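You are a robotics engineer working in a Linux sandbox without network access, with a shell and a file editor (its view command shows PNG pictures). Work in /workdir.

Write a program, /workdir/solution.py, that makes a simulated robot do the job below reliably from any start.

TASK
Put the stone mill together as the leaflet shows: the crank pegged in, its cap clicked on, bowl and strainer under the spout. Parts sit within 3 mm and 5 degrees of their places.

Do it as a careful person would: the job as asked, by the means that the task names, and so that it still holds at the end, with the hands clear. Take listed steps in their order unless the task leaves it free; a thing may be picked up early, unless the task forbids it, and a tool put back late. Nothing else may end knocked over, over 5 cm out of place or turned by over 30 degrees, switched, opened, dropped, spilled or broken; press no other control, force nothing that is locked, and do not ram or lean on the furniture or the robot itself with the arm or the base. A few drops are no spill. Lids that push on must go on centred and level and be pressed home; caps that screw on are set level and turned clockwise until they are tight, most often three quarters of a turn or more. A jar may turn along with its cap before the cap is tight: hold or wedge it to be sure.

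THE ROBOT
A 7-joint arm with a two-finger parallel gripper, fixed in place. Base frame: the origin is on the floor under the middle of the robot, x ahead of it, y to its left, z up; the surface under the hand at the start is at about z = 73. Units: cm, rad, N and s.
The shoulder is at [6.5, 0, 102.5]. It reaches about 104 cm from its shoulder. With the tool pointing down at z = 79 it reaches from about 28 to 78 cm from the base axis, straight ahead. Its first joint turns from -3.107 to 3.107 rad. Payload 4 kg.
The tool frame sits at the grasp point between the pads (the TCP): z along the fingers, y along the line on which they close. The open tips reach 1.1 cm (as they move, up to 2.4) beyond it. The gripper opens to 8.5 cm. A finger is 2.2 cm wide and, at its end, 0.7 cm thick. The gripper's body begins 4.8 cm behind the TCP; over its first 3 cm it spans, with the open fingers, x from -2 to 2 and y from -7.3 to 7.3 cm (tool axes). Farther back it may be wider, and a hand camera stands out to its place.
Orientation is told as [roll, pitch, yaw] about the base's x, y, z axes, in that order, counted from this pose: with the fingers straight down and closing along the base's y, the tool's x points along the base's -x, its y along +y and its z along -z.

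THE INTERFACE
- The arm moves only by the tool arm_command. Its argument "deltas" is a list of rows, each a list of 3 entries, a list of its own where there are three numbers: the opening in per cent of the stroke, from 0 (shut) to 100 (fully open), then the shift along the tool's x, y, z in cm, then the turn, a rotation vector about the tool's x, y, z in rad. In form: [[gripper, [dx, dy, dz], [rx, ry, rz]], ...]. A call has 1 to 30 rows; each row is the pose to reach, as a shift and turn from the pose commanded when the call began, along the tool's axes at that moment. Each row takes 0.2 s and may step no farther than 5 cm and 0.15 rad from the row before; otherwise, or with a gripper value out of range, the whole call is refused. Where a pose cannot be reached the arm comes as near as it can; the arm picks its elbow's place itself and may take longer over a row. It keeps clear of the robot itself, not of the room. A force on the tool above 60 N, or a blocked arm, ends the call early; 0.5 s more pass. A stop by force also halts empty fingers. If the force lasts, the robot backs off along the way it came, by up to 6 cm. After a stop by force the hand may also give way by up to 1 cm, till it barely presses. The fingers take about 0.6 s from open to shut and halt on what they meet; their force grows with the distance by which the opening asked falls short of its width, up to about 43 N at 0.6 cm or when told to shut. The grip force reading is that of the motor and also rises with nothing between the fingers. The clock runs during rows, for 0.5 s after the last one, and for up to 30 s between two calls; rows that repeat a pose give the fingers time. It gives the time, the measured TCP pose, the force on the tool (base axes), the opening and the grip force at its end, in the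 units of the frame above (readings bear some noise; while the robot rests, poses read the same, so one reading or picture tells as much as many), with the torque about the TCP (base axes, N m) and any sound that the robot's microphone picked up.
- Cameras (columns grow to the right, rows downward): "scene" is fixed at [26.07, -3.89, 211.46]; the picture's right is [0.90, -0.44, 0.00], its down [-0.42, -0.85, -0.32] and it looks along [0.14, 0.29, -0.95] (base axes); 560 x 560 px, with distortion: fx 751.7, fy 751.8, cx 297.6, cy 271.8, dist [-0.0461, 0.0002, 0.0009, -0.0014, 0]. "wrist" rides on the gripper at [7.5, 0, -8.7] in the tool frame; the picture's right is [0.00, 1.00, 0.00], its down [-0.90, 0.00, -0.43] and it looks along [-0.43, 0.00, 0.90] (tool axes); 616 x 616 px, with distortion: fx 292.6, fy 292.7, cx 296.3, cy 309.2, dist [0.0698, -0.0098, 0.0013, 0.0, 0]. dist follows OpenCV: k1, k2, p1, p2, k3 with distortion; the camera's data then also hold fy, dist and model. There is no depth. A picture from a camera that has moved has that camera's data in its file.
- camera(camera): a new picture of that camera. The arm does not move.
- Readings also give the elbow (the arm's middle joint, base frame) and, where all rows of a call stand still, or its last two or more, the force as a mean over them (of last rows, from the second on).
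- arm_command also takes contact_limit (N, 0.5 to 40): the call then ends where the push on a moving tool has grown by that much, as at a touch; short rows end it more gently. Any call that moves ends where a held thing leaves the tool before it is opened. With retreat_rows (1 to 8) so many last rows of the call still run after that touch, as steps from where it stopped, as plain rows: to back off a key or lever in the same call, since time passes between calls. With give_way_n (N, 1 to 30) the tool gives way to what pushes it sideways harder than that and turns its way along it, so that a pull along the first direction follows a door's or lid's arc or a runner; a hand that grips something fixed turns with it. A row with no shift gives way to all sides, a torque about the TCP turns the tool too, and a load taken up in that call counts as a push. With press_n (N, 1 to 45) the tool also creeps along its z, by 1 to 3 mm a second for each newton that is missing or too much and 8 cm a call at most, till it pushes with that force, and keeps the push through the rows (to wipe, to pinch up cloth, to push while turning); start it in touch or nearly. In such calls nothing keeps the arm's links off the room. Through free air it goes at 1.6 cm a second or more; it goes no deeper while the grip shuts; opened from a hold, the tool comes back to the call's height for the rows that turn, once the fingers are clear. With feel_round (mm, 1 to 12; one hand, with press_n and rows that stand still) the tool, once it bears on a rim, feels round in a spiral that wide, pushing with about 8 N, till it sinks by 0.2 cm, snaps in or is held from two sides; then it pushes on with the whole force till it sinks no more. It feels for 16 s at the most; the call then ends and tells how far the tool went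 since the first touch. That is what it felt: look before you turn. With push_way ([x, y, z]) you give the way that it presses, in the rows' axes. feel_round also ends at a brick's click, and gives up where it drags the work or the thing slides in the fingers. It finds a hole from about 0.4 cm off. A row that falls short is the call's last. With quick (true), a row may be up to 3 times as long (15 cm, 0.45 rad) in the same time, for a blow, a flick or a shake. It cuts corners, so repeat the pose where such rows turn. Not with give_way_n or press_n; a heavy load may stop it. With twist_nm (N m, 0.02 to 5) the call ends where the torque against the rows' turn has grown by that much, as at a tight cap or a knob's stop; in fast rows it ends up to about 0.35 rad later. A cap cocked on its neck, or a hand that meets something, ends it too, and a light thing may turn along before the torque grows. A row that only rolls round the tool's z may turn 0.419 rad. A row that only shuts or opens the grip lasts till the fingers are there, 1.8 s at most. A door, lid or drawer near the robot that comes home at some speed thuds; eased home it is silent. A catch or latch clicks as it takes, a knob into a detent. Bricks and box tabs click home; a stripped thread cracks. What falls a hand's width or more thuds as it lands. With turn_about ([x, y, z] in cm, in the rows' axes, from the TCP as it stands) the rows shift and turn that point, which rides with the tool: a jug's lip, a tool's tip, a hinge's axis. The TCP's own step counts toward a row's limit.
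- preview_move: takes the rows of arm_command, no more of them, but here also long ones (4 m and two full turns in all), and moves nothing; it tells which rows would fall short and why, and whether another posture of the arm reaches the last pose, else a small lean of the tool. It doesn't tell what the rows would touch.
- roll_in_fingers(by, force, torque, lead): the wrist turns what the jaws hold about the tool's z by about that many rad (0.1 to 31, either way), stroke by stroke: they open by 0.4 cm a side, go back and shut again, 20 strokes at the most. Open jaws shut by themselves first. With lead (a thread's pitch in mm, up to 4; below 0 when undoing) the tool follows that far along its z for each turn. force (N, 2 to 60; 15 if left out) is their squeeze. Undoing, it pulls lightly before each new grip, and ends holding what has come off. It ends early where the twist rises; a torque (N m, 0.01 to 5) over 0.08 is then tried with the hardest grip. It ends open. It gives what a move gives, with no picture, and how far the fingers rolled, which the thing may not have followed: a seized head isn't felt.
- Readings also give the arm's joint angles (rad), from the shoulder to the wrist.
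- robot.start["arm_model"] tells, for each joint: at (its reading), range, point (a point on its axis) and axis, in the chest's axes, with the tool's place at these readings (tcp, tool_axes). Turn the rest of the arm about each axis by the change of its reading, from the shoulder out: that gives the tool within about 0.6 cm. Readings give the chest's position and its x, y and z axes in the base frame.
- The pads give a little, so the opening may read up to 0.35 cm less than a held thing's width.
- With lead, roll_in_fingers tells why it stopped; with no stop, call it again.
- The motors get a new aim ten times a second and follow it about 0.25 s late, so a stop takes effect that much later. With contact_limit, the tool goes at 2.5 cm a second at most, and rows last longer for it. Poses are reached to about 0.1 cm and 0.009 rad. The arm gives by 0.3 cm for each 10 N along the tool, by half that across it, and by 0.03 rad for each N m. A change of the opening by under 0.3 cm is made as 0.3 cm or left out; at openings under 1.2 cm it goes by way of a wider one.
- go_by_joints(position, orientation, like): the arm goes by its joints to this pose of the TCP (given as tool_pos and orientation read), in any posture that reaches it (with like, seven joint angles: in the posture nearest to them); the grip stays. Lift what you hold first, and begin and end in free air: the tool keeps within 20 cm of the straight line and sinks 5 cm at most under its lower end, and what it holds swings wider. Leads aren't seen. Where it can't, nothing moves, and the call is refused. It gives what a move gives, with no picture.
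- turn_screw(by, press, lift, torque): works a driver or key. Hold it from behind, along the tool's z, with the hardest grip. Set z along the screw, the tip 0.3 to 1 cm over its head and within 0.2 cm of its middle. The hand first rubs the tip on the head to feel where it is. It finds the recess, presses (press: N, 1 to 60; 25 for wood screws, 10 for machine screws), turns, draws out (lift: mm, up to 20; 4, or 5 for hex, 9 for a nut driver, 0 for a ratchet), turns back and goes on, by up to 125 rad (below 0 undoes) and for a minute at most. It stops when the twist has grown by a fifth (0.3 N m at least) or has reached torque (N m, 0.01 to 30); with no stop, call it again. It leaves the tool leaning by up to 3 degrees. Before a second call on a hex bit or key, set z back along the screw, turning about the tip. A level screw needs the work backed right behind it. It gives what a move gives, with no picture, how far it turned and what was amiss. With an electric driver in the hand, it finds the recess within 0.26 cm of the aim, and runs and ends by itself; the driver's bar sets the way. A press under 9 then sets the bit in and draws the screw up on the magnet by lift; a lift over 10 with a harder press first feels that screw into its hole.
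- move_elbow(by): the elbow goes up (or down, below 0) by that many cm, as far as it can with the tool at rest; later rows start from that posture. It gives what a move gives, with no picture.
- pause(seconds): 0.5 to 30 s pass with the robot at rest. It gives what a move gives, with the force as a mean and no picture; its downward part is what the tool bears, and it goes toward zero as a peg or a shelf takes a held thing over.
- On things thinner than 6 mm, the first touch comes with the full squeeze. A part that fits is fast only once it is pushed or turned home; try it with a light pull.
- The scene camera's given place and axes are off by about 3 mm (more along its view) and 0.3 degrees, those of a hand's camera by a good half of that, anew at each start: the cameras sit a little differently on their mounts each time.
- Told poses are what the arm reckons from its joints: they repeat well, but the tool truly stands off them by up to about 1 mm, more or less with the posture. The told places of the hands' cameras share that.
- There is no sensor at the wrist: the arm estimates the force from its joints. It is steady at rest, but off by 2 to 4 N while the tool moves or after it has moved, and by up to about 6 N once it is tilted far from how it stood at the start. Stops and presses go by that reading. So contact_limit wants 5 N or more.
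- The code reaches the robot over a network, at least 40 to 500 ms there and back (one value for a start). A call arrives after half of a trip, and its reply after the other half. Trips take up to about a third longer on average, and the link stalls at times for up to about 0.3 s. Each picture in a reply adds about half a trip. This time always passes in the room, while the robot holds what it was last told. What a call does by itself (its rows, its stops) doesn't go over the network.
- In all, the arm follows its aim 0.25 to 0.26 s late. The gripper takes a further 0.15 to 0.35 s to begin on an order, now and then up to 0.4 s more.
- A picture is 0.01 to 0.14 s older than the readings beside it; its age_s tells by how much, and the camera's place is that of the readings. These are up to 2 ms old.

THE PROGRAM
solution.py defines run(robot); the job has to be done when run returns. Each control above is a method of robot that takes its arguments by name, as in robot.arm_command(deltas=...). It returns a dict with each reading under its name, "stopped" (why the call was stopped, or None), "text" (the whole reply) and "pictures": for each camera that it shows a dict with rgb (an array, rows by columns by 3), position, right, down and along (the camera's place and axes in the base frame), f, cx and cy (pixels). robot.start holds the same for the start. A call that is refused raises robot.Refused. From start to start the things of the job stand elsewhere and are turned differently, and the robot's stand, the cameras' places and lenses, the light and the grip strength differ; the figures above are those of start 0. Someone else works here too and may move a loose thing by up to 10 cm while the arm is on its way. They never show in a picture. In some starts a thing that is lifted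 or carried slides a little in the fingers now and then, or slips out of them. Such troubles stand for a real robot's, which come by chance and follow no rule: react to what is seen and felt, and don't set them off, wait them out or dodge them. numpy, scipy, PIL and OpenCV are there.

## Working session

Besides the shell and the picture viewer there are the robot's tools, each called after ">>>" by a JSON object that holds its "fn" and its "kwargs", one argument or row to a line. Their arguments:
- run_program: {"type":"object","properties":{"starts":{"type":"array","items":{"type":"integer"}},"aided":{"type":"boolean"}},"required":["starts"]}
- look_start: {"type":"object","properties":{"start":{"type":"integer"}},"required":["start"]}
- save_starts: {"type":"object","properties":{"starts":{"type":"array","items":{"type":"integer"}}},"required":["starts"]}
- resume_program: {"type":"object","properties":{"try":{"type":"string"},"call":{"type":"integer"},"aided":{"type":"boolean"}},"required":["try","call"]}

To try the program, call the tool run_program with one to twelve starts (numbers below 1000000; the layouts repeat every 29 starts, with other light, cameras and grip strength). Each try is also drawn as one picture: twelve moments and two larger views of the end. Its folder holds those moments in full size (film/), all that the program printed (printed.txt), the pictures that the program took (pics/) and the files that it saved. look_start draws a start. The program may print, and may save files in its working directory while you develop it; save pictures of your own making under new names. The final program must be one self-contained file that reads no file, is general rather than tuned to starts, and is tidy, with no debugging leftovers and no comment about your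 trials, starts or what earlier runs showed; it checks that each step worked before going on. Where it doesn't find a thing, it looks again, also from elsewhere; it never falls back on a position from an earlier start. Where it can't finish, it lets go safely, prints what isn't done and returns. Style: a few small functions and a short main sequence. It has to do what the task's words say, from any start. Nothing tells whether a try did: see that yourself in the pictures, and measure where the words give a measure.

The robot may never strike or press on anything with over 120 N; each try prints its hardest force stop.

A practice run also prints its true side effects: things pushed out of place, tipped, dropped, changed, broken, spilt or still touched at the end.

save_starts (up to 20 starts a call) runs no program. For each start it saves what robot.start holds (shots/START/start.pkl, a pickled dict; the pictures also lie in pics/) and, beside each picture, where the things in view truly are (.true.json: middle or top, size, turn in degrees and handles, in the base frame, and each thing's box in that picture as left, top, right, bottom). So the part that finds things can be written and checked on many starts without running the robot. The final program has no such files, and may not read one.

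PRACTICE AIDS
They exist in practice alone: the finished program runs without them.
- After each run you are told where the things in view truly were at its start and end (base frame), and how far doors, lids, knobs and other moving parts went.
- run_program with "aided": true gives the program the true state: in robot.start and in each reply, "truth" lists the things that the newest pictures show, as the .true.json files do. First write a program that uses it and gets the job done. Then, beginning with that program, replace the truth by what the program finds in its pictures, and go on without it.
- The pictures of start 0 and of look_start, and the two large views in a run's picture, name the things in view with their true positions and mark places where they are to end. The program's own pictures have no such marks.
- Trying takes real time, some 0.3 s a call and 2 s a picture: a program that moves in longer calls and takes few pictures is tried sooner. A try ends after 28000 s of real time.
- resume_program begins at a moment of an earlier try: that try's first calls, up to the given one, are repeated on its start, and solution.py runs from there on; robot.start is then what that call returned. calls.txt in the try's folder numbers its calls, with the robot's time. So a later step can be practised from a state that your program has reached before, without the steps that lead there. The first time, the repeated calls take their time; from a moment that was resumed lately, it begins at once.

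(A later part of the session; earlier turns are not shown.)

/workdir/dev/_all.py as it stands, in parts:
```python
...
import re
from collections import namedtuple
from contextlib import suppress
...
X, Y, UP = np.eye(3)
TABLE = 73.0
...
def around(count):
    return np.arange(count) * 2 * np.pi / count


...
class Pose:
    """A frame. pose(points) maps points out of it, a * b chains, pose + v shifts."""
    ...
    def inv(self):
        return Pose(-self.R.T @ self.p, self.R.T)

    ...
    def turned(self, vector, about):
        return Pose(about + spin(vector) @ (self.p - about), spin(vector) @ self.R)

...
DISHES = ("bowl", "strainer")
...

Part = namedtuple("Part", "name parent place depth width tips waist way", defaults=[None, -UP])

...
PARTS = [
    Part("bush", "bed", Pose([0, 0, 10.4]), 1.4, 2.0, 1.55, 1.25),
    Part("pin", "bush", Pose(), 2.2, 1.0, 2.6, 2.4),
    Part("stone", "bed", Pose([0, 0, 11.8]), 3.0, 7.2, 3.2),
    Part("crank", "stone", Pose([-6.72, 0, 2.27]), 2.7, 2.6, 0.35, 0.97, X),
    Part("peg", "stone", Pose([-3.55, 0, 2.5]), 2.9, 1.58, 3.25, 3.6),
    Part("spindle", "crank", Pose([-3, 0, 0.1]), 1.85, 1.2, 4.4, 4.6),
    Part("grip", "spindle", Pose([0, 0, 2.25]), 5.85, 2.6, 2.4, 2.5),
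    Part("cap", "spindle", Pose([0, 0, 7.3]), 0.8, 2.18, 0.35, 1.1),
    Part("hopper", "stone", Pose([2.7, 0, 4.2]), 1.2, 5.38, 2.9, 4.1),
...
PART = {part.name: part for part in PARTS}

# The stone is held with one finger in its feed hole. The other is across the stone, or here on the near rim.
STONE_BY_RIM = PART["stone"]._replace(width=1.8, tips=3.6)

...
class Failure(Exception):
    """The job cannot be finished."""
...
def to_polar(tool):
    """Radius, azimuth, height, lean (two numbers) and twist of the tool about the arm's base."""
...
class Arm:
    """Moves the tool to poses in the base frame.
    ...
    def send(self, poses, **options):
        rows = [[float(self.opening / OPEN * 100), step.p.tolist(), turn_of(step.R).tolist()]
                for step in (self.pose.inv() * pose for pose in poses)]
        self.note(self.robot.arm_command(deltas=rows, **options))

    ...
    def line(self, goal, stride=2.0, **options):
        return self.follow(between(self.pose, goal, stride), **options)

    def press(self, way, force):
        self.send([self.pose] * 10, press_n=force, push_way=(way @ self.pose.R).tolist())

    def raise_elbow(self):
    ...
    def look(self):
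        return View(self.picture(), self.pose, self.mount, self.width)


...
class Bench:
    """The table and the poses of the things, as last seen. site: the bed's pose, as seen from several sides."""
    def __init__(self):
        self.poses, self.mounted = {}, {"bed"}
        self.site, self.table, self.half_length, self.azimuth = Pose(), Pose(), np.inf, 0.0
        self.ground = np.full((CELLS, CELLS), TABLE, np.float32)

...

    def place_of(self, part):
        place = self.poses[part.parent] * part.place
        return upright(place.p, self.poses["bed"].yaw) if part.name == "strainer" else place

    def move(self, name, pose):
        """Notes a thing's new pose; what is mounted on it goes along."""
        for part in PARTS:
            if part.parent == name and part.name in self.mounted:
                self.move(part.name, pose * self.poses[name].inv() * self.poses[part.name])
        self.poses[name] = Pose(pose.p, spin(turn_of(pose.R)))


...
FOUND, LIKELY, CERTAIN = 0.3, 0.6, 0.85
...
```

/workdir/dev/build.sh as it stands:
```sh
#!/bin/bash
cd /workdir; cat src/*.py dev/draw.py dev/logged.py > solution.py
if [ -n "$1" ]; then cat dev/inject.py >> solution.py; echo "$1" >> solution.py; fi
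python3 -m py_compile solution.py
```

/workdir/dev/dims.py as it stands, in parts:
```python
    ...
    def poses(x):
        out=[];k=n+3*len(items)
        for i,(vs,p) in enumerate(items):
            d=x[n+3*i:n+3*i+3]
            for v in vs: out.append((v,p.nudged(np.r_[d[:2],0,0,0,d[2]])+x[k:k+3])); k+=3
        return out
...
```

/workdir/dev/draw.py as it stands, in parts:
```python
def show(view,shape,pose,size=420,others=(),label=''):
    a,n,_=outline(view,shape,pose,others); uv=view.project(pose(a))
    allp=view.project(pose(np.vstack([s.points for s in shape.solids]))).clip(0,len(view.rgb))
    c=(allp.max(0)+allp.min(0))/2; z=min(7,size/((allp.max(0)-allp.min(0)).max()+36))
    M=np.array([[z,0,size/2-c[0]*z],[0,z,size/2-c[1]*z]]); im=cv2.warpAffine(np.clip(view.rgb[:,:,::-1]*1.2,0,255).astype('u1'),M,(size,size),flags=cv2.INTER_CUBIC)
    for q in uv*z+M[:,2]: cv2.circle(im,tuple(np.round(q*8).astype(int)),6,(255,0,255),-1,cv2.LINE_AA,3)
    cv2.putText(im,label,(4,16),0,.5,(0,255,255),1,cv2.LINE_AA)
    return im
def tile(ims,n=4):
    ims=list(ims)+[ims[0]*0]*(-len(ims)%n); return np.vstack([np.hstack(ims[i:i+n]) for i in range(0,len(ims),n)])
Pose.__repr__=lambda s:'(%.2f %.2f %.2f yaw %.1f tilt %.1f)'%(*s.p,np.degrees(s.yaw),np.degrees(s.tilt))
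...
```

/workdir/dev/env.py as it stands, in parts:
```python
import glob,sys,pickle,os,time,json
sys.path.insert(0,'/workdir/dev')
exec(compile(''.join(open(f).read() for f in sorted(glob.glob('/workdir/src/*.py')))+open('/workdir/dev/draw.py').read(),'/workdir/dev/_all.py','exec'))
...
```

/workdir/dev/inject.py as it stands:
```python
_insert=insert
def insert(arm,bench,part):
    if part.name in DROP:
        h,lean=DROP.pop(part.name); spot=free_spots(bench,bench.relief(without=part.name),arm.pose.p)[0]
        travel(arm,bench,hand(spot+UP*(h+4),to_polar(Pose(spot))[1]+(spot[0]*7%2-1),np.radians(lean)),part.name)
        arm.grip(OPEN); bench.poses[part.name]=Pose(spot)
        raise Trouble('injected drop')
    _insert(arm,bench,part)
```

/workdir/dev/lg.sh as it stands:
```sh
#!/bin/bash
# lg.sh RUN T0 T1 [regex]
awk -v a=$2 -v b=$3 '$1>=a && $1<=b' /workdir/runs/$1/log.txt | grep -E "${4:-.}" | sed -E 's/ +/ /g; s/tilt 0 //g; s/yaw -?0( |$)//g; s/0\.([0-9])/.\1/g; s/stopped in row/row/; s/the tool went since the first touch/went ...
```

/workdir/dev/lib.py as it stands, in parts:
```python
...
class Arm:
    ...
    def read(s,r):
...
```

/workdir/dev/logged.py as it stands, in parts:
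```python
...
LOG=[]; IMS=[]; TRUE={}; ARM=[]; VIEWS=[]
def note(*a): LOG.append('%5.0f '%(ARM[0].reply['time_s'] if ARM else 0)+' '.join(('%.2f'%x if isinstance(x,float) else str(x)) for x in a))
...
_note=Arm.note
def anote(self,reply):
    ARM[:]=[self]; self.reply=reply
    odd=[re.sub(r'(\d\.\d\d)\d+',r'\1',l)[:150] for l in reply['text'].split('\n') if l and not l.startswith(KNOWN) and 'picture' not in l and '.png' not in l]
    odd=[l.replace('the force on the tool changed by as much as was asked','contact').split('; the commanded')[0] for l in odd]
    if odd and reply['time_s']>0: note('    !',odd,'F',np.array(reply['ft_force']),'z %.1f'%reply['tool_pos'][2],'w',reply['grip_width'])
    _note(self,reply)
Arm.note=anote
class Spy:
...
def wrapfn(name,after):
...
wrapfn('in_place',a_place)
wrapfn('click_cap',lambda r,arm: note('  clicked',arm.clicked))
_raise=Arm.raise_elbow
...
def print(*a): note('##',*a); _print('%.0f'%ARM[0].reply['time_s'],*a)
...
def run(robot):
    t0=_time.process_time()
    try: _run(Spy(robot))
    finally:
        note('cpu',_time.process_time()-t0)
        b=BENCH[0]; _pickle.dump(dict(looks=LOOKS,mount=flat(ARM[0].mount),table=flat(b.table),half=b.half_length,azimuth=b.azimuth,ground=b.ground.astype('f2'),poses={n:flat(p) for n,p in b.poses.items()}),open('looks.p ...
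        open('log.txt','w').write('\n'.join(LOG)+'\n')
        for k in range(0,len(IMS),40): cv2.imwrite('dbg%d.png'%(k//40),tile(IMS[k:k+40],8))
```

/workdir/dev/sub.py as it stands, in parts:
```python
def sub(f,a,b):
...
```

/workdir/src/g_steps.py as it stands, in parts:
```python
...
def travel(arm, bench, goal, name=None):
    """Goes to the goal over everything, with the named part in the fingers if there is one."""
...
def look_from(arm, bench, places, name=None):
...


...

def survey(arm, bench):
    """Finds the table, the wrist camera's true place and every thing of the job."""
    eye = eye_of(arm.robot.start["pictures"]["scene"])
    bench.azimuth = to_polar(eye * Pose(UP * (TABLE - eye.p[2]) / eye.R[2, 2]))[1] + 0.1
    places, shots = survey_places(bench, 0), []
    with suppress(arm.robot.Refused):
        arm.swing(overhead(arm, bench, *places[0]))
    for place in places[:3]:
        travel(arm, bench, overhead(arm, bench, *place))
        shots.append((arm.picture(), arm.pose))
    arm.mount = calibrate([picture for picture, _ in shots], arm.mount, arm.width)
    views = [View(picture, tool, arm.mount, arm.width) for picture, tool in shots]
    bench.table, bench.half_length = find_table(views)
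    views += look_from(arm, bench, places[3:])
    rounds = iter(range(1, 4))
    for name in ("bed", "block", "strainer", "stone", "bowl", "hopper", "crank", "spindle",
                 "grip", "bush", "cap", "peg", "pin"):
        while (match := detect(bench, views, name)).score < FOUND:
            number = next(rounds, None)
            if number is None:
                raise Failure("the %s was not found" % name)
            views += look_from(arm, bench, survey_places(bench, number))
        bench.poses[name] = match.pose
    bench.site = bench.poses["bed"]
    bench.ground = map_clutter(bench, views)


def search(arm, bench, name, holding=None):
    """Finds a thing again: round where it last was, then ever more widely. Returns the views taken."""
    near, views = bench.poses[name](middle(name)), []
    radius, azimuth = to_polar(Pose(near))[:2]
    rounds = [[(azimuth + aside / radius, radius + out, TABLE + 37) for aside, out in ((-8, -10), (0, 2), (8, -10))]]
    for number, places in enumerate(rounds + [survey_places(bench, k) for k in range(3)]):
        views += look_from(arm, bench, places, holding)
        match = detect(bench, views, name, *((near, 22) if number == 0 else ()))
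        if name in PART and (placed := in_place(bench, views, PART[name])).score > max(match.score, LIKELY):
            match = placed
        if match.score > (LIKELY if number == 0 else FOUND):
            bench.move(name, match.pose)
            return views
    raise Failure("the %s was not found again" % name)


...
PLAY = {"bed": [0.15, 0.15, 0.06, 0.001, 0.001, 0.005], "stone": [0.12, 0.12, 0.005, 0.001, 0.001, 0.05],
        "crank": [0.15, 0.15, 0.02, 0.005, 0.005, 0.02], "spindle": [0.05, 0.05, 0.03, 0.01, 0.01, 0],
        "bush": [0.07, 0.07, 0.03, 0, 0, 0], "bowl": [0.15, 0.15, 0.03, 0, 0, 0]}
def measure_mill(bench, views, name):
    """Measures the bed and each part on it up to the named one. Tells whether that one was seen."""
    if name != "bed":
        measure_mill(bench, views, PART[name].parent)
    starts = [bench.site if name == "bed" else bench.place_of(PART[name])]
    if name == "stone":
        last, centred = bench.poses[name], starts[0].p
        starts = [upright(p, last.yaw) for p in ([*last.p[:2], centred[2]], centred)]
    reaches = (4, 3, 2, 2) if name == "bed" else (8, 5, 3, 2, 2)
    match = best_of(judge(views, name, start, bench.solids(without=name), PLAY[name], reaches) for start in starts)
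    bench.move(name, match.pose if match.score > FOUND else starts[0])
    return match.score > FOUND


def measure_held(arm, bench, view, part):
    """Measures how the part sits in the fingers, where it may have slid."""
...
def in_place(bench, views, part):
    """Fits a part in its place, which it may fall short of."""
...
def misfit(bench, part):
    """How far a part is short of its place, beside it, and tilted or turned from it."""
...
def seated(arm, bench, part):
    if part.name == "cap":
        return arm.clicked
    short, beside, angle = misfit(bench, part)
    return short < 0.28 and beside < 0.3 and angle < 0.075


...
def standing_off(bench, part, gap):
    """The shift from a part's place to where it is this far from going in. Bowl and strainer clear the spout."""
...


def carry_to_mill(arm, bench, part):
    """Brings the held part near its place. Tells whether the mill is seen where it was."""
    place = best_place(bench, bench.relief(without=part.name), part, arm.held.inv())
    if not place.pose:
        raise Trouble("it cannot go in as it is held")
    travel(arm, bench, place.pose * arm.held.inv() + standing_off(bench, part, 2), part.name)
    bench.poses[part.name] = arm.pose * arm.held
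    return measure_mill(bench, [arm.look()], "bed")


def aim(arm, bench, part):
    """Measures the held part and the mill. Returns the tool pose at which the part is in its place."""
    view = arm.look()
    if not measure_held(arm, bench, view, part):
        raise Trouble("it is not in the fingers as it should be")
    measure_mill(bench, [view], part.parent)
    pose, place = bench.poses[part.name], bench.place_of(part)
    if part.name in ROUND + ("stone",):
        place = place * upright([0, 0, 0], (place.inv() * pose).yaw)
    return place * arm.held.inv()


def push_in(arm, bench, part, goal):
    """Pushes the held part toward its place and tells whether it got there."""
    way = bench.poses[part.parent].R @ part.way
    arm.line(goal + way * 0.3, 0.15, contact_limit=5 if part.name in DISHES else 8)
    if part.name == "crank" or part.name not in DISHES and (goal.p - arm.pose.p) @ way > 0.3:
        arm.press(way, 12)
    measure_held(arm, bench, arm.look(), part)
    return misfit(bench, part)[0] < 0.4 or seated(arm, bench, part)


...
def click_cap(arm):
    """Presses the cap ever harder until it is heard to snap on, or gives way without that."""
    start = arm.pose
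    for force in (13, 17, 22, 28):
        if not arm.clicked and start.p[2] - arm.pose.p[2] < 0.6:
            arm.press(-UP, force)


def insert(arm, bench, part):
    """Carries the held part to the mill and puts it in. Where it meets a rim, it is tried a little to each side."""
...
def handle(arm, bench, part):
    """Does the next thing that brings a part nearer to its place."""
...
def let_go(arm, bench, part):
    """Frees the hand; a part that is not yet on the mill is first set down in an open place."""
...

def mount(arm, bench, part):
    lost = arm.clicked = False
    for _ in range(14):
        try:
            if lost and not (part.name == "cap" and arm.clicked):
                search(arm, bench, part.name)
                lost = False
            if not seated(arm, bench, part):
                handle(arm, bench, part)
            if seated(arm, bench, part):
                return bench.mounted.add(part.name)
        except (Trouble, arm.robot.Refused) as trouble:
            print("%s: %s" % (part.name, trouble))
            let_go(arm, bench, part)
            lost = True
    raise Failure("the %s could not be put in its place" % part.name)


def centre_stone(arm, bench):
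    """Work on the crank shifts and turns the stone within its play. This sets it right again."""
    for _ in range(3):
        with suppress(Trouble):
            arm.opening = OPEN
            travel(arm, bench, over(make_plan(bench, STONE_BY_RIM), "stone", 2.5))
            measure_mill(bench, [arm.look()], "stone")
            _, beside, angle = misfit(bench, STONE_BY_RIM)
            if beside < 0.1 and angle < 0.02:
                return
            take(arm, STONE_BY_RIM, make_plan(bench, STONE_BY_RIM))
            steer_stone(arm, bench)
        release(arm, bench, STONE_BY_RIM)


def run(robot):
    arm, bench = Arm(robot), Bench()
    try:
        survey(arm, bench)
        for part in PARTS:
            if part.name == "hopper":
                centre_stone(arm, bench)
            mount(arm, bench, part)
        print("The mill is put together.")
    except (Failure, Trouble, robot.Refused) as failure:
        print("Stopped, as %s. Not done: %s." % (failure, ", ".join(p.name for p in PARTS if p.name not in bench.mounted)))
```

View /tmp/v.png

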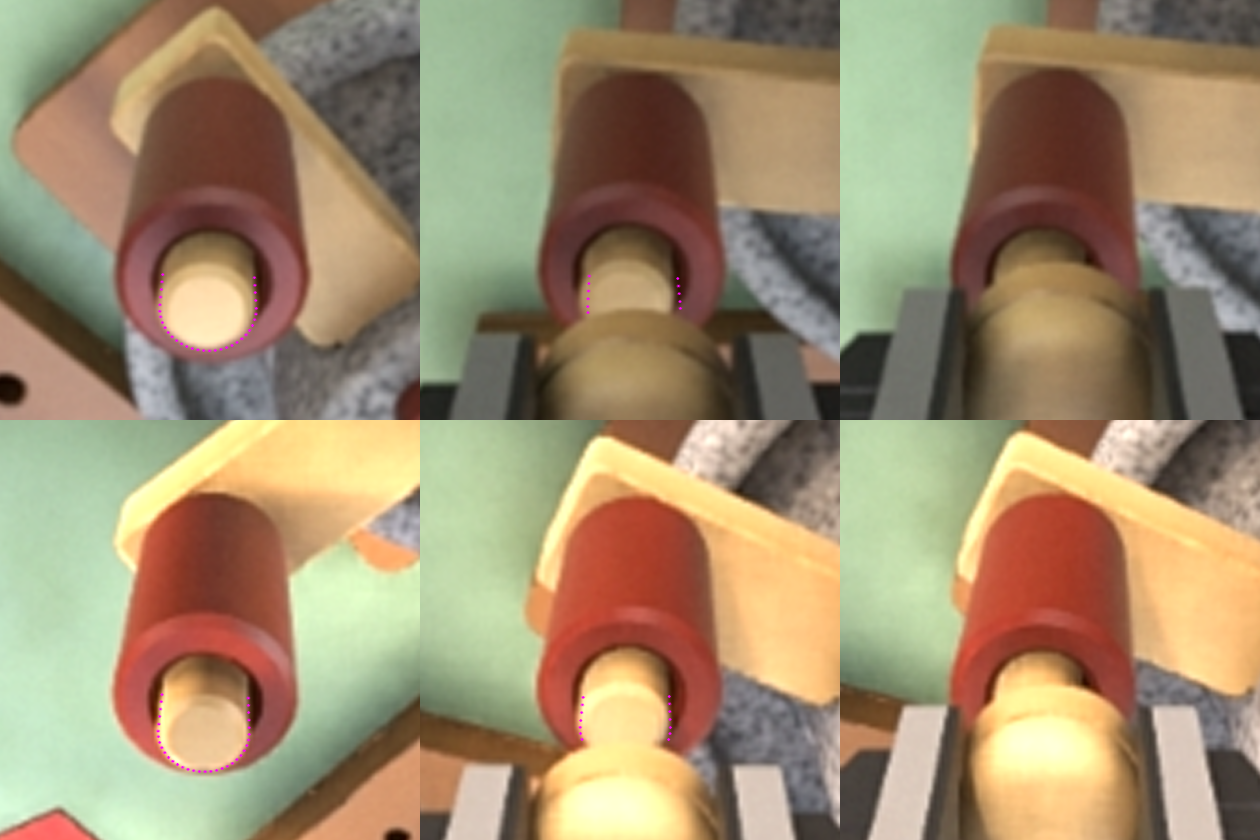

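```bash
cd /workdir && grep -H -E "in_place crank|pushed crank True" runs/01[789]_*/log.txt runs/021*/log.txt | sed -E 's/runs\///; s/\/log.txt//; s/ +/ /g' | cut -c1-230; W=200 dev/lg.sh 021_start64 1079 1290 "pushed|##|in_place|heard|left the" | head -30
```

```text
017_start31: 215 pushed crank True left -0.08 F [0.7 5. 2.7]
017_start31: 222 in_place crank 0.85 misfit [-0.13 0.02 0. ] err [-0.04 -0.26 0.11] tilt 1 yaw 0 bed s0.99 err [-0.08 -0.07 -0.06] tilt 0 yaw 1 | stone s0.98 err [-0.07 -0.04 -0.05] tilt 0 yaw 0
017_start34: 222 in_place crank 0.00 misfit [0. 0. 0.] err [28.39 -8.48 14.03] tilt 0 yaw -2 
017_start34: 286 in_place crank 0.00 misfit [0. 0. 0.] err [28.28 -8.57 14.04] tilt 0 yaw -2 
017_start34: 350 in_place crank 0.00 misfit [0. 0. 0.] err [28.49 -8.47 14.03] tilt 0 yaw -2 
017_start34: 413 in_place crank 0.00 misfit [0. 0. 0.] err [28.38 -8.57 14.02] tilt 0 yaw -2 
017_start34: 475 in_place crank 0.00 misfit [0. 0. 0.] err [28.39 -8.47 14.03] tilt 0 yaw -2 
017_start34: 541 in_place crank 0.00 misfit [0. 0. 0.] err [28.3 -8.56 14.01] tilt 0 yaw -2 
017_start34: 605 in_place crank 0.00 misfit [0. 0. 0.] err [28.4 -8.57 14.03] tilt 0 yaw -2 
017_start34: 668 in_place crank 0.00 misfit [0. 0. 0.] err [28.39 -8.55 14.02] tilt 0 yaw -2 
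017_start34: 733 in_place crank 0.00 misfit [0. 0. 0.] err [28.41 -8.46 14.03] tilt 0 yaw -2 
017_start38: 348 in_place crank 0.00 misfit [0.69 0. 0. ] err [ 2.92 23.16 13.98] tilt 0 yaw 114 
017_start38: 423 pushed crank True left 0.08 F [-1.6 9.4 -3.4]
017_start38: 429 in_place crank 0.86 misfit [0.05 0.07 0.01] err [-0.03 0.1 0.06] tilt 1 yaw -0 bed s0.60 err [ 0.1 -0.03 -0.02] tilt 0 yaw 0 | stone s0.90 err [ 0.02 0. -0.07] tilt 0 yaw -0
018_start31: 237 in_place crank 0.00 misfit [-0.06 0. 0. ] err [25.64 9.09 14.03] tilt 0 yaw -164 
018_start31: 290 pushed crank True left 0.04 F [0.4 1.2 0.6]
018_start31: 297 in_place crank 0.86 misfit [0.05 0.05 0.01] err [-0.06 -0.17 0.1 ] tilt 1 yaw 0 bed s0.98 err [-0.14 -0.06 -0.06] tilt 0 yaw 0 | stone s0.96 err [-0.06 -0.03 -0.05] tilt 0 yaw -0
018_start34: 283 in_place crank 0.00 misfit [0. 0. 0.] err [28.34 -8.51 14.1 ] tilt 0 yaw -3 
018_start34: 349 pushed crank True left -0.41 F [ 3.6 1.3 -3.9]
018_start34: 354 in_place crank 0.80 misfit [-0.25 0.05 0.02] err [0.14 0.15 0.19] tilt 1 yaw 0 bed s0.89 err [ 0.1 0.09 -0.01] tilt 0 yaw 0 | stone s0.38 err [0.18 0.37 0.17] tilt 0 yaw -1
018_start38: 228 pushed crank True left -0.20 F [-3.1 -0.3 2.6]
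018_start38: 234 in_place crank 0.94 misfit [-0.04 0.04 0.01] err [ 0.07 -0.05 -0.03] tilt 1 yaw -0 bed s1.00 err [ 0.08 -0.04 -0.15] tilt 0 yaw -0 | stone s0.96 err [ 0.05 0. -0.11] tilt 0 yaw -1
019_start58: 216 pushed crank True left -0.08 F [-3.4 0.2 4.3]
019_start58: 221 in_place crank 0.94 misfit [0.06 0.01 0.01] err [ 0. 0.01 -0.03] tilt 1 yaw 0 bed s0.98 err [-0.03 -0.05 -0.06] tilt 0 yaw -0 | stone s0.99 err [-0.01 -0.06 -0.06] tilt 0 yaw -1
019_start62: 331 in_place crank 0.00 misfit [-0.02 0.01 0. ] err [13.33 -2.84 13.89] tilt 0 yaw -111 
019_start62: 484 in_place crank 0.01 misfit [-0.06 0.01 0.02] err [12.99 -3.22 13.88] tilt 0 yaw -108 
019_start62: 636 in_place crank 0.01 misfit [0.05 0. 0.01] err [12.81 -3.17 13.89] tilt 0 yaw -107 
019_start62: 754 pushed crank True left -0.05 F [ 0.6 -0.2 1.7]
019_start62: 759 in_place crank 0.87 misfit [0.06 0.01 0. ] err [-0.08 -0.08 -0.06] tilt 1 yaw 0 bed s0.97 err [-0.04 -0.27 -0.07] tilt 0 yaw -0 | stone s0.92 err [-0.03 -0.12 -0.09] tilt 0 yaw 0
019_start64: 207 pushed crank True left -0.05 F [-4. 0.6 1. ]
019_start64: 212 in_place crank 0.76 misfit [0.07 0.01 0.01] err [ 0.05 -0.03 -0.05] tilt 1 yaw 0 bed s0.88 err [ 0.07 -0.03 -0.07] tilt 0 yaw -0 | stone s0.92 err [ 0.13 -0.04 -0.08] tilt 0 yaw -0
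019_start65: 267 pushed crank True left -0.04 F [-2.6 0.1 3.5]
019_start65: 273 in_place crank 0.87 misfit [0.03 0.01 0. ] err [ 0.08 -0.19 0.01] tilt 1 yaw 0 bed s0.97 err [ 0.03 -0.26 -0.03] tilt 0 yaw -0 | stone s0.92 err [ 0.05 -0.26 -0.02] tilt 0 yaw 0
019_start66: 275 pushed crank True left -0.08 F [-4.8 2.1 4.5]
019_start66: 282 in_place crank 0.86 misfit [0.04 0.01 0. ] err [ 0.05 -0.19 -0.08] tilt 1 yaw -1 bed s0.69 err [ 0.04 -0.27 -0.12] tilt 0 yaw -0 | stone s0.80 err [ 0.11 -0.24 -0.12] tilt 0 yaw -0
019_start68: 194 pushed crank True left -0.17 F [-2.2 -0.4 4.9]
019_start68: 199 in_place crank 0.78 misfit [0.01 0.01 0.01] err [-0.16 0.11 -0.09] tilt 1 yaw 0 bed s1.00 err [-0.05 0.03 -0.12] tilt 0 yaw -0 | stone s0.82 err [-0.16 0.05 -0.12] tilt 0 yaw -0
021_start58: 211 pushed crank True left -0.18 F [-8.8 8.4 0.1]
021_start58: 217 in_place crank 0.84 misfit [-0.16 0.06 0.01] err [ 0.06 -0.15 0.2 ] tilt 1 yaw 0 bed s0.99 err [-0.05 -0.05 0.07] tilt 0 yaw -1 | stone s0.53 err [-0.01 0.02 0.07] tilt 0 yaw -0
021_start62: 217 pushed crank True left -0.25 F [-5.3 10.5 0.4]
021_start62: 223 in_place crank 0.76 misfit [-0.16 0.04 0.01] err [ 0.11 -0.19 0.2 ] tilt 1 yaw 0 bed s0.96 err [-0.03 -0.17 0.08] tilt 0 yaw -0 | stone s0.72 err [ 0.02 -0.15 0.07] tilt 0 yaw -1
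021_start64: 201 pushed crank True left 0.21 F [-8.3 7.8 -0.1]
021_start64: 206 in_place crank 0.72 misfit [0.24 0.01 0. ] err [ 0.16 -0.11 0.18] tilt 2 yaw 0 bed s0.82 err [ 0.06 -0.04 0.04] tilt 0 yaw -0 | stone s0.86 err [ 0.09 -0.03 0.04] tilt 0 yaw 0
 1079 ## peg: it does not go in
 1102 in_place peg .02 misfit [.67 .04 0. ] err [16.94 -8.15 15.02] bed s.55 err [.17 .12 .01] | stone s.93 err [.21 .11 .01] 
 1132 pushed peg False left 1.56 F [-1.4 -.5 11.5]
 1146 pushed peg False left 1.53 F [-1.3 -.6 12.1]
 1159 pushed peg False left 1.56 F [-3.2 -2.7 11.2]
 1172 pushed peg True left -.09 F [-6.2 -.3 4.5]
 1177 in_place peg 1.00 misfit [-.08 .03 0. ] err [ .02 .04 -.07] bed s.86 err [ .1 .17 -.03] | stone s.84 err [ .13 .08 -.03] 
 1207 pushed spindle False left 1.00 F [-3.6 .9 1.8]
 1218 pushed spindle False left .82 F [-2.6 1.3 1.4]
 1232 pushed spindle False left .88 F [-2.5 .2 1.7]
 1243 pushed spindle False left .97 F [-2.2 -.6 11.1]
 1254 pushed spindle False left .70 F [-2. .3 1.9]
 1266 pushed spindle False left .59 F [-3.2 .4 1.7]
 1280 pushed spindle True left -.58 F [-.7 .1 -2.9]
 1282 ! ['heard: thud'] F [-1. -.3 -1.2] z 93.4 w 2.55
 1285 in_place spindle .01 misfit [.17 .23 0. ] err [ 7.06 -3.09 17.46] tilt 94 bed s.83 err [ .12 .17 -.03] | stone s.89 err [ .1 .08 -.03] | crank s.01 err [-2.65 -9.28 13.72] tilt 90 yaw -97
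 1285 ## spindle: it is not in its place
```

```bash
cd /workdir && cat dev/sub.py && cp -r src /tmp/src_021 && cat > /tmp/e3.py <<'EOF'
import sys; sys.path.insert(0,'/workdir/dev')
from sub import sub
sub('a','from collections import namedtuple','from collections import Counter, namedtuple')
sub('b','''Part = namedtuple("Part",''','''# How the crank hangs in its socket once it is let go.
SAG = Pose(UP * -0.08).turned(-0.02 * Y, np.array([1.77, 0, 1]))

Part = namedtuple("Part",''')
sub('b','Pose([-6.72, 0, 2.27]), 2.7','Pose([-6.72, 0, 2.27]) * SAG, 2.7')
sub('b','Pose([0, 0, 2.25]), 5.85','Pose([0, 0, 2.28]), 5.85')
sub('b','Pose([0, 0, 7.3]), 0.8','Pose([0, 0, 7.35]), 0.8')
sub('b','''
# The stone is held with''','''
# Parts that could leave their places again, each with the later part that hides or locks it.
UNSECURED = {"strainer": None, "bowl": "strainer", "hopper": None, "grip": "cap", "spindle": "grip",
             "peg": None, "crank": "peg", "pin": "stone", "bush": "pin"}

# The stone is held with''')
sub('d','''    def press(self, way, force):
        self.send([self.pose] * 10, press_n=force, push_way=(way @ self.pose.R).tolist())
''','''    def press(self, way, force, poses=()):
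        self.send([*poses] + [self.pose] * 8, press_n=force, push_way=(way @ self.pose.R).tolist())
''')
sub('e','''self.poses, self.mounted = {}, {"bed"}''','''self.poses, self.mounted, self.lost = {}, {"bed"}, set()''')
sub('e','''    def place_of(self, part):''','''    def to_do(self):
        return [part for part in PARTS if part.name not in self.mounted]

    def place_of(self, part):''')
sub('g','''def survey(arm, bench):''','''def places_round(point):
    radius, azimuth = to_polar(Pose(point))[:2]
    return [(azimuth + aside / radius, radius + out, TABLE + 37) for aside, out in ((-8, -10), (0, 2), (8, -10))]


def survey(arm, bench):''')
sub('g','''    radius, azimuth = to_polar(Pose(near))[:2]
    rounds = [[(azimuth + aside / radius, radius + out, TABLE + 37) for aside, out in ((-8, -10), (0, 2), (8, -10))]]
    for number, places in enumerate(rounds + [''','''    for number, places in enumerate([places_round(near)] + [''')
sub('g','''            bench.move(name, match.pose)
            return views''','''            bench.move(name, match.pose)
            bench.lost.discard(name)
            return views''')
sub('g','"spindle": [0.05, 0.05, 0.03','"spindle": [0.08, 0.08, 0.03')
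sub('g','''    bench.move(name, match.pose if match.score > FOUND else starts[0])
''','''    if match.score > FOUND:
        bench.move(name, match.pose)
''')
sub('g','''    return short < 0.28 and beside < 0.3 and angle < 0.075
''','''    return short < (0.18 if part.name == "crank" else 0.28) and beside < 0.3 and angle < 0.075


def review(arm, bench):
    """Looks at the mill from three sides, and strikes off the parts that have left their places."""
    views = look_from(arm, bench, places_round(bench.poses["bed"](5 * X)))
    for name, later in UNSECURED.items():
        if name in bench.mounted and later not in bench.mounted:
            match = in_place(bench, views, PART[name])
            bench.move(name, match.pose)
            if match.score < FOUND / 2:
                bench.lost.add(name)
            if name in bench.lost or not seated(arm, bench, PART[name]):
                bench.mounted.remove(name)
''')
sub('g','''    travel(arm, bench, place.pose * arm.held.inv() + standing_off(bench, part, 2), part.name)
''','''    gap = 4 if part.name == "cap" else 2
    travel(arm, bench, place.pose * arm.held.inv() + standing_off(bench, part, gap), part.name)
''')
sub('g','''    return place * arm.held.inv()


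def push_in(arm, bench, part, goal):
    """Pushes the held part toward its place and tells whether it got there."""
    way = bench.poses[part.parent].R @ part.way
    arm.line(goal + way * 0.3, 0.15, contact_limit=5 if part.name in DISHES else 8)
    if part.name == "crank" or part.name not in DISHES and (goal.p - arm.pose.p) @ way > 0.3:
        arm.press(way, 12)
    measure_held(arm, bench, arm.look(), part)
    return misfit(bench, part)[0] < 0.4 or seated(arm, bench, part)
''','''    return (place * SAG.inv() if part.name == "crank" else place) * arm.held.inv()


def push_in(arm, bench, part, goal):
    """Pushes the held part toward its place and tells whether it got there. The crank is rocked so as not to jam."""
    way = bench.poses[part.parent].R @ part.way
    arm.line(goal + way * 0.3, 0.15, contact_limit=5 if part.name in DISHES else 8)
    short = (goal.p - arm.pose.p) @ way
    if part.name == "crank" and short < part.depth - 0.5:
        crank = arm.pose * arm.held
        arm.press(way, 12, [arm.pose.turned(0.03 * np.sin(2 * phase) * crank.R @ Y, crank([2.5, 0, 1]))
                            for phase in around(16)])
    elif short > 0.3 and part.name not in DISHES + ("cap",):
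        arm.press(way, 12)
    measure_held(arm, bench, arm.look(), part)
    return misfit(bench, part)[0] < 0.45 or seated(arm, bench, part)
''')
sub('g','''    """Presses the cap ever harder until it is heard to snap on, or gives way without that."""
    start = arm.pose
    for force in (13, 17, 22, 28):
        if not arm.clicked and start.p[2] - arm.pose.p[2] < 0.6:
            arm.press(-UP, force)
''','''    """Presses the cap ever harder until it is heard to snap on, or the crank gives way. Then eases off."""
    start = arm.pose
    for force in (13, 17, 22, 28):
        if not arm.clicked and start.p[2] - arm.pose.p[2] < 0.8:
            arm.press(-UP, force)
    arm.line(start, 0.2)
''')
s=open('/workdir/src/g_steps.py').read()
a=s.index('def mount(arm'); b=s.index('def centre_stone'); c=s.index('def run(robot)')
s=s[:a]+s[b:c]+'''def advance(arm, bench, part):
    """Does the next step for this part: finding it again, or handling it."""
    if part.name in bench.lost and not seated_cap(arm, part):
        search(arm, bench, part.name)
        return review(arm, bench)
    if not seated(arm, bench, part):
        handle(arm, bench, part)
    if seated(arm, bench, part):
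        bench.mounted.add(part.name)
        if part.name == "cap":
            centre_stone(arm, bench)
        if not bench.to_do():
            review(arm, bench)


def run(robot):
    arm, bench, steps = Arm(robot), Bench(), Counter()
    try:
        survey(arm, bench)
        while bench.to_do():
            part = bench.to_do()[0]
            steps[part.name] += 1
            if steps[part.name] > 20:
                raise Failure("the %s could not be put in its place" % part.name)
            try:
                advance(arm, bench, part)
            except (Trouble, robot.Refused) as trouble:
                print("%s: %s" % (part.name, trouble))
                let_go(arm, bench, part)
                bench.lost.add(part.name)
        print("The mill is put together.")
    except (Failure, Trouble, robot.Refused) as failure:
        print("Stopped, as %s. Not done: %s." % (failure, ", ".join(part.name for part in bench.to_do())))
'''
s=s.replace('not seated_cap(arm, part)','not (part.name == "cap" and arm.clicked)')
open('/workdir/src/g_steps.py','w').write(s)
EOF
python3 /tmp/e3.py && grep -n "clicked" src/*.py
```

```text
def sub(f,a,b):
    import glob
    f=glob.glob('/workdir/src/%s_*.py'%f)[0] if len(f)==1 else f
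    s=open(f).read(); assert s.count(a)==1,(f,a,s.count(a)); open(f,'w').write(s.replace(a,b))
src/d_arm.py:76:    held: the pose of the part in the fingers, if there is one. clicked: whether something was heard to snap home.
src/d_arm.py:80:        self.robot, self.opening, self.held, self.clicked = robot, OPEN, None, False
src/d_arm.py:85:        self.clicked |= bool(re.search("heard.*(snap|click)", reply["text"]))
src/g_steps.py:159:        return arm.clicked
src/g_steps.py:336:        if not arm.clicked and start.p[2] - arm.pose.p[2] < 0.8:
src/g_steps.py:421:    if part.name in bench.lost and not (part.name == "cap" and arm.clicked):
```

```bash
cd /workdir && grep -h -o "heard: [a-z ,]*" runs/*/log.txt | sort | uniq -c; cat > /tmp/e4.py <<'EOF'
import sys; sys.path.insert(0,'/workdir/dev')
from sub import sub
sub('g','''    arm.line(start, 0.2)
''','''    arm.press(-UP, 3)
''')
sub('g','''    if part.name in bench.lost and not (part.name == "cap" and arm.clicked):''','''    arm.clicked &= part.name == "cap"
    if part.name in bench.lost and not arm.clicked:''')
L='/workdir/dev/logged.py'
sub(L,'''    _note(self,reply)
''','''    TRACE.append('%d %.1f %s F %s T %s w %.2f %s'%(len(TRACE),reply['time_s'],np.array(reply['tool_pos']),np.array(reply['ft_force']),np.array(reply['ft_torque']),reply['grip_width'],odd))
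    if reply['time_s']>LIMIT: raise Failure('dev time limit')
    _note(self,reply)
''')
sub(L,'LOG=[];','LIMIT=1000; TRACE=[]; LOG=[];')
sub(L,'''        open('log.txt','w')''','''        open('trace.txt','w').write('\\n'.join(TRACE)+'\\n')
        open('log.txt','w')''')
sub(L,'''wrapfn('click_cap',''','''wrapfn('review',lambda r,arm,bench: note('  reviewed; to do',[p.name for p in bench.to_do()][:3],bench.lost))
wrapfn('click_cap',''')
EOF
python3 /tmp/e4.py && dev/build.sh
```

```text
     11 heard: snap
     12 heard: thud
      3 heard: thud, thud
```

>>> {"fn": "run_program", "kwargs": {
  "starts": [62,64,65,40],
  "aided": true
}}

```text
start 62: the program ran to its end; ended at 565 s after 291 calls; force stops 0; side effects: none; picture: runs/022_start62/film.png
truly, at the start (base frame, cm): mill bed middle [54.6, 38.0, 78.9], turned -46.0 degrees; bronze bush middle [49.7, 19.7, 74.1], turned 58.0 degrees; pivot pin middle [31.6, 39.9, 75.6], turned -41.0 degrees; upper millstone middle [43.4, 62.7, 75.7], turned 76.0 degrees; crank arm middle [33.7, 25.9, 74.0], turned -59.0 degrees; locking peg middle [36.9, 55.7, 75.1], turned 170.0 degrees; crank spindle middle [38.0, 34.4, 77.7], turned -41.0 degrees; crank grip middle [45.1, 14.5, 75.5], turned 138.0 degrees; bean hopper middle [16.9, 42.4, 75.3], turned -23.0 degrees; soy milk bowl middle [77.6, 21.8, 75.1], turned 58.0 degrees; strainer middle [63.1, 8.3, 74.4], turned -111.0 degrees; spindle cap middle [38.8, 18.9, 73.7], turned -110.0 degrees; peg block middle [36.9, 35.3, 74.2], turned -41.0 degrees
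truly, at the end (base frame, cm): mill bed middle [54.6, 38.0, 78.9], turned -46.0 degrees; upper millstone middle [50.9, 42.0, 87.5], turned -46.0 degrees; crank arm middle [46.3, 46.8, 87.9], turned -47.0 degrees; locking peg middle [48.5, 44.5, 89.4], turned 144.0 degrees; crank grip middle [44.2, 49.0, 91.8], turned -178.0 degrees; bean hopper middle [52.8, 40.0, 91.3], turned -52.0 degrees; soy milk bowl middle [61.0, 31.3, 76.6], turned 113.0 degrees; strainer middle [62.1, 30.2, 78.2], turned -46.0 degrees; spindle cap middle [44.1, 49.1, 95.2], turned -86.0 degrees; peg block middle [37.1, 35.2, 74.2], turned -41.0 degrees; red cake box lid flap middle [24.0, 54.2, 73.1], turned to 0.0 degrees (shut 90.0, open 0.0); red cake box lid middle [17.2, 61.0, 73.1], turned to 0.0 degrees (shut 90.0, open 0.0); red cake box right lid wing middle [11.0, 54.3, 73.1], turned to 0.0 degrees (shut 90.0, open 0.0); red cake box left lid wing middle [23.8, 67.2, 73.1], turned to 0.0 degrees (shut 90.0, open 0.0); mill leaflet middle [79.2, 48.4, 86.3], turned -38.0 degrees
truly, parts that move: red cake box right lid wing turns from 90 (shut) to 0 (open) degrees: 0 at the start, 0 to 0 on the way, 0 at the end; red cake box lid flap turns from 90 (shut) to 0 (open) degrees: 0 at the start, 0 to 0 on the way, 0 at the end; red cake box lid turns from 90 (shut) to 0 (open) degrees: 0 at the start, 0 to 0 on the way, 0 at the end; red cake box left lid wing turns from 90 (shut) to 0 (open) degrees: 0 at the start, 0 to 0 on the way, 0 at the end
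480 strainer: it is not where it was
565 The mill is put together.

start 64: the program ran to its end; ended at 537 s after 292 calls; force stops 0; side effects: none; picture: runs/022_start64/film.png
truly, at the start (base frame, cm): mill bed middle [61.6, 30.8, 78.9], turned -44.0 degrees; bronze bush middle [37.9, 19.9, 74.1], turned 60.0 degrees; pivot pin middle [22.2, 41.4, 75.6], turned -45.0 degrees; upper millstone middle [43.8, 53.5, 75.7], turned -44.0 degrees; crank arm middle [45.9, 43.3, 74.0], turned 46.0 degrees; locking peg middle [35.9, 45.7, 75.1], turned 155.0 degrees; crank spindle middle [28.2, 35.4, 77.7], turned -45.0 degrees; crank grip middle [48.5, 22.2, 75.5], turned -84.0 degrees; bean hopper middle [39.7, 27.3, 75.3], turned 100.0 degrees; soy milk bowl middle [80.8, 14.6, 75.1], turned -88.0 degrees; strainer middle [57.7, 1.4, 74.4], turned 7.0 degrees; spindle cap middle [59.0, 15.4, 73.7], turned -113.0 degrees
truly, at the end (base frame, cm): mill bed middle [61.6, 30.8, 78.9], turned -44.0 degrees; upper millstone middle [57.6, 34.8, 87.5], turned -44.0 degrees; crank arm middle [52.9, 39.5, 87.9], turned -46.0 degrees; locking peg middle [55.2, 37.2, 89.4], turned 129.0 degrees; crank grip middle [50.8, 41.8, 91.8], turned 94.0 degrees; bean hopper middle [59.6, 32.9, 91.3], turned 69.0 degrees; soy milk bowl middle [68.4, 24.5, 76.6], turned 28.0 degrees; strainer middle [69.5, 23.4, 78.2], turned -44.0 degrees; spindle cap middle [50.7, 41.8, 95.2], turned -91.0 degrees; peg block middle [27.2, 36.4, 74.2], turned -45.0 degrees; mill leaflet middle [65.0, 61.4, 86.3], turned -47.0 degrees; red cake box lid flap middle [20.5, 50.6, 73.1], turned to 0.0 degrees (shut 90.0, open 0.0)
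truly, parts that move: red cake box lid flap turns from 90 (shut) to 0 (open) degrees: 0 at the start, 0 to 0 on the way, 0 at the end; red cake box right lid wing turns from 90 (shut) to 0 (open) degrees: 0 at the start, 0 to 0 on the way, 0 at the end; red cake box lid turns from 90 (shut) to 0 (open) degrees: 0 at the start, 0 to 0 on the way, 0 at the end; red cake box left lid wing turns from 90 (shut) to 0 (open) degrees: 0 at the start, 0 to 0 on the way, 0 at the end
537 The mill is put together.

start 65: the program ran to its end; ended at 543 s after 281 calls; force stops 0; side effects: none; picture: runs/022_start65/film.png
truly, at the start (base frame, cm): mill bed middle [55.6, 35.7, 78.9], turned -63.0 degrees; bronze bush middle [41.3, 19.1, 74.1], turned -52.0 degrees; pivot pin middle [21.1, 42.2, 75.6], turned -39.0 degrees; upper millstone middle [40.3, 60.0, 75.7], turned -17.0 degrees; crank arm middle [34.2, 25.8, 74.0], turned 53.0 degrees; locking peg middle [33.8, 46.2, 75.1], turned 19.0 degrees; crank spindle middle [27.6, 36.9, 77.7], turned -39.0 degrees; crank grip middle [17.5, 31.4, 75.5], turned 121.0 degrees; bean hopper middle [6.6, 45.6, 75.6], turned -60.0 degrees; soy milk bowl middle [72.4, 8.0, 75.1], turned 138.0 degrees; strainer middle [50.7, 9.1, 74.4], turned 76.0 degrees; spindle cap middle [64.6, 15.8, 73.7], turned -101.0 degrees
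truly, at the end (base frame, cm): mill bed middle [55.6, 35.7, 78.9], turned -63.0 degrees; upper millstone middle [53.2, 40.6, 87.5], turned -64.0 degrees; crank arm middle [50.3, 46.6, 87.9], turned -66.0 degrees; locking peg middle [51.7, 43.7, 89.4], turned 3.0 degrees; crank spindle middle [49.1, 49.4, 91.1], turned -43.0 degrees; crank grip middle [49.1, 49.4, 91.8], turned 119.0 degrees; bean hopper middle [54.4, 38.1, 91.3], turned -119.0 degrees; soy milk bowl middle [59.8, 27.4, 76.6], turned -138.0 degrees; strainer middle [60.6, 26.0, 78.2], turned -63.0 degrees; spindle cap middle [49.0, 49.5, 95.2], turned -60.0 degrees; peg block middle [26.7, 37.7, 74.2], turned -39.0 degrees; red cake box lid flap middle [12.8, 47.3, 73.2], turned to 0.2 degrees (shut 90.0, open 0.0); mill leaflet middle [76.5, 50.7, 86.3], turned -46.0 degrees; red cake box left lid wing middle [16.5, 59.7, 73.2], turned to 0.0 degrees (shut 90.0, open 0.0)
truly, parts that move: red cake box lid flap turns from 90 (shut) to 0 (open) degrees: 0 at the start, 0 to 0.2 on the way, 0.2 at the end; red cake box right lid wing turns from 90 (shut) to 0 (open) degrees: 0 at the start, 0 to 0 on the way, 0 at the end; red cake box lid turns from 90 (shut) to 0 (open) degrees: -0 at the start, -0 to -0 on the way, -0 at the end; red cake box left lid wing turns from 90 (shut) to 0 (open) degrees: 0 at the start, 0 to 0 on the way, 0 at the end
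543 The mill is put together.

start 40: the program ran to its end; ended at 3 s after 2 calls; force stops 0; side effects: none; picture: runs/022_start40/film.png
truly, at the start (base frame, cm): mill bed middle [50.6, 45.7, 78.9], turned -35.0 degrees; bronze bush middle [33.7, 36.3, 74.1], turned -29.0 degrees; pivot pin middle [18.2, 51.5, 75.6], turned -45.0 degrees; upper millstone middle [29.3, 59.9, 75.7], turned -135.0 degrees; crank arm middle [9.6, 49.9, 74.0], turned -63.0 degrees; locking peg middle [23.9, 36.6, 75.1], turned 131.0 degrees; crank spindle middle [24.2, 45.5, 77.7], turned -45.0 degrees; crank grip middle [37.1, 31.1, 75.5], turned 77.0 degrees; bean hopper middle [11.7, 59.3, 75.6], turned -38.0 degrees; soy milk bowl middle [74.1, 22.4, 75.1], turned -8.0 degrees; strainer middle [57.2, 15.6, 74.4], turned -138.0 degrees; spindle cap middle [24.8, 53.4, 73.7], turned 135.0 degrees; peg block middle [23.2, 46.5, 74.2], turned -45.0 degrees; red cake box right lid wing middle [1.9, 62.6, 73.1], turned to 0.0 degrees (shut 90.0, open 0.0); red cake box lid flap middle [14.9, 63.3, 73.1], turned to 0.0 degrees (shut 90.0, open 0.0); red cake box right back ear middle [-6.6, 68.8, 73.1], turned to 0.0 degrees (shut 90.0, open 0.0)
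truly, at the end (base frame, cm): mill bed middle [50.6, 45.7, 78.9], turned -35.0 degrees; bronze bush middle [33.7, 36.3, 74.1], turned -29.0 degrees; pivot pin middle [18.2, 51.5, 75.6], turned -45.0 degrees; upper millstone middle [29.3, 59.9, 75.7], turned -135.0 degrees; crank arm middle [9.6, 49.9, 74.0], turned -63.0 degrees; locking peg middle [23.9, 36.6, 75.1], turned 131.0 degrees; crank spindle middle [24.2, 45.5, 77.7], turned -45.0 degrees; crank grip middle [37.1, 31.1, 75.5], turned 77.0 degrees; bean hopper middle [11.7, 59.3, 75.6], turned -38.0 degrees; soy milk bowl middle [74.1, 22.4, 75.1], turned -8.0 degrees; strainer middle [57.2, 15.6, 74.4], turned -138.0 degrees; spindle cap middle [24.8, 53.4, 73.7], turned 135.0 degrees; peg block middle [23.2, 46.5, 74.2], turned -45.0 degrees; red cake box right lid wing middle [1.9, 62.6, 73.1], turned to 0.0 degrees (shut 90.0, open 0.0); red cake box lid flap middle [14.9, 63.3, 73.1], turned to 0.0 degrees (shut 90.0, open 0.0); red cake box lid middle [7.7, 69.7, 73.1], turned to -0.0 degrees (shut 90.0, open 0.0)
truly, parts that move: red cake box right lid wing turns from 90 (shut) to 0 (open) degrees: 0 at the start, 0 to 0 on the way, 0 at the end; red cake box lid flap turns from 90 (shut) to 0 (open) degrees: 0 at the start, 0 to 0 on the way, 0 at the end; red cake box right back ear turns from 90 (shut) to 0 (open) degrees: 0 at the start, 0 to 0 on the way, 0 at the end; red cake box lid turns from 90 (shut) to 0 (open) degrees: -0 at the start, -0 to -0 on the way, -0 at the end
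3 Stopped, as the arm was stopped on its way. Not done: bush, pin, stone, crank, peg, spindle, grip, cap, hopper, bowl, strainer.
```

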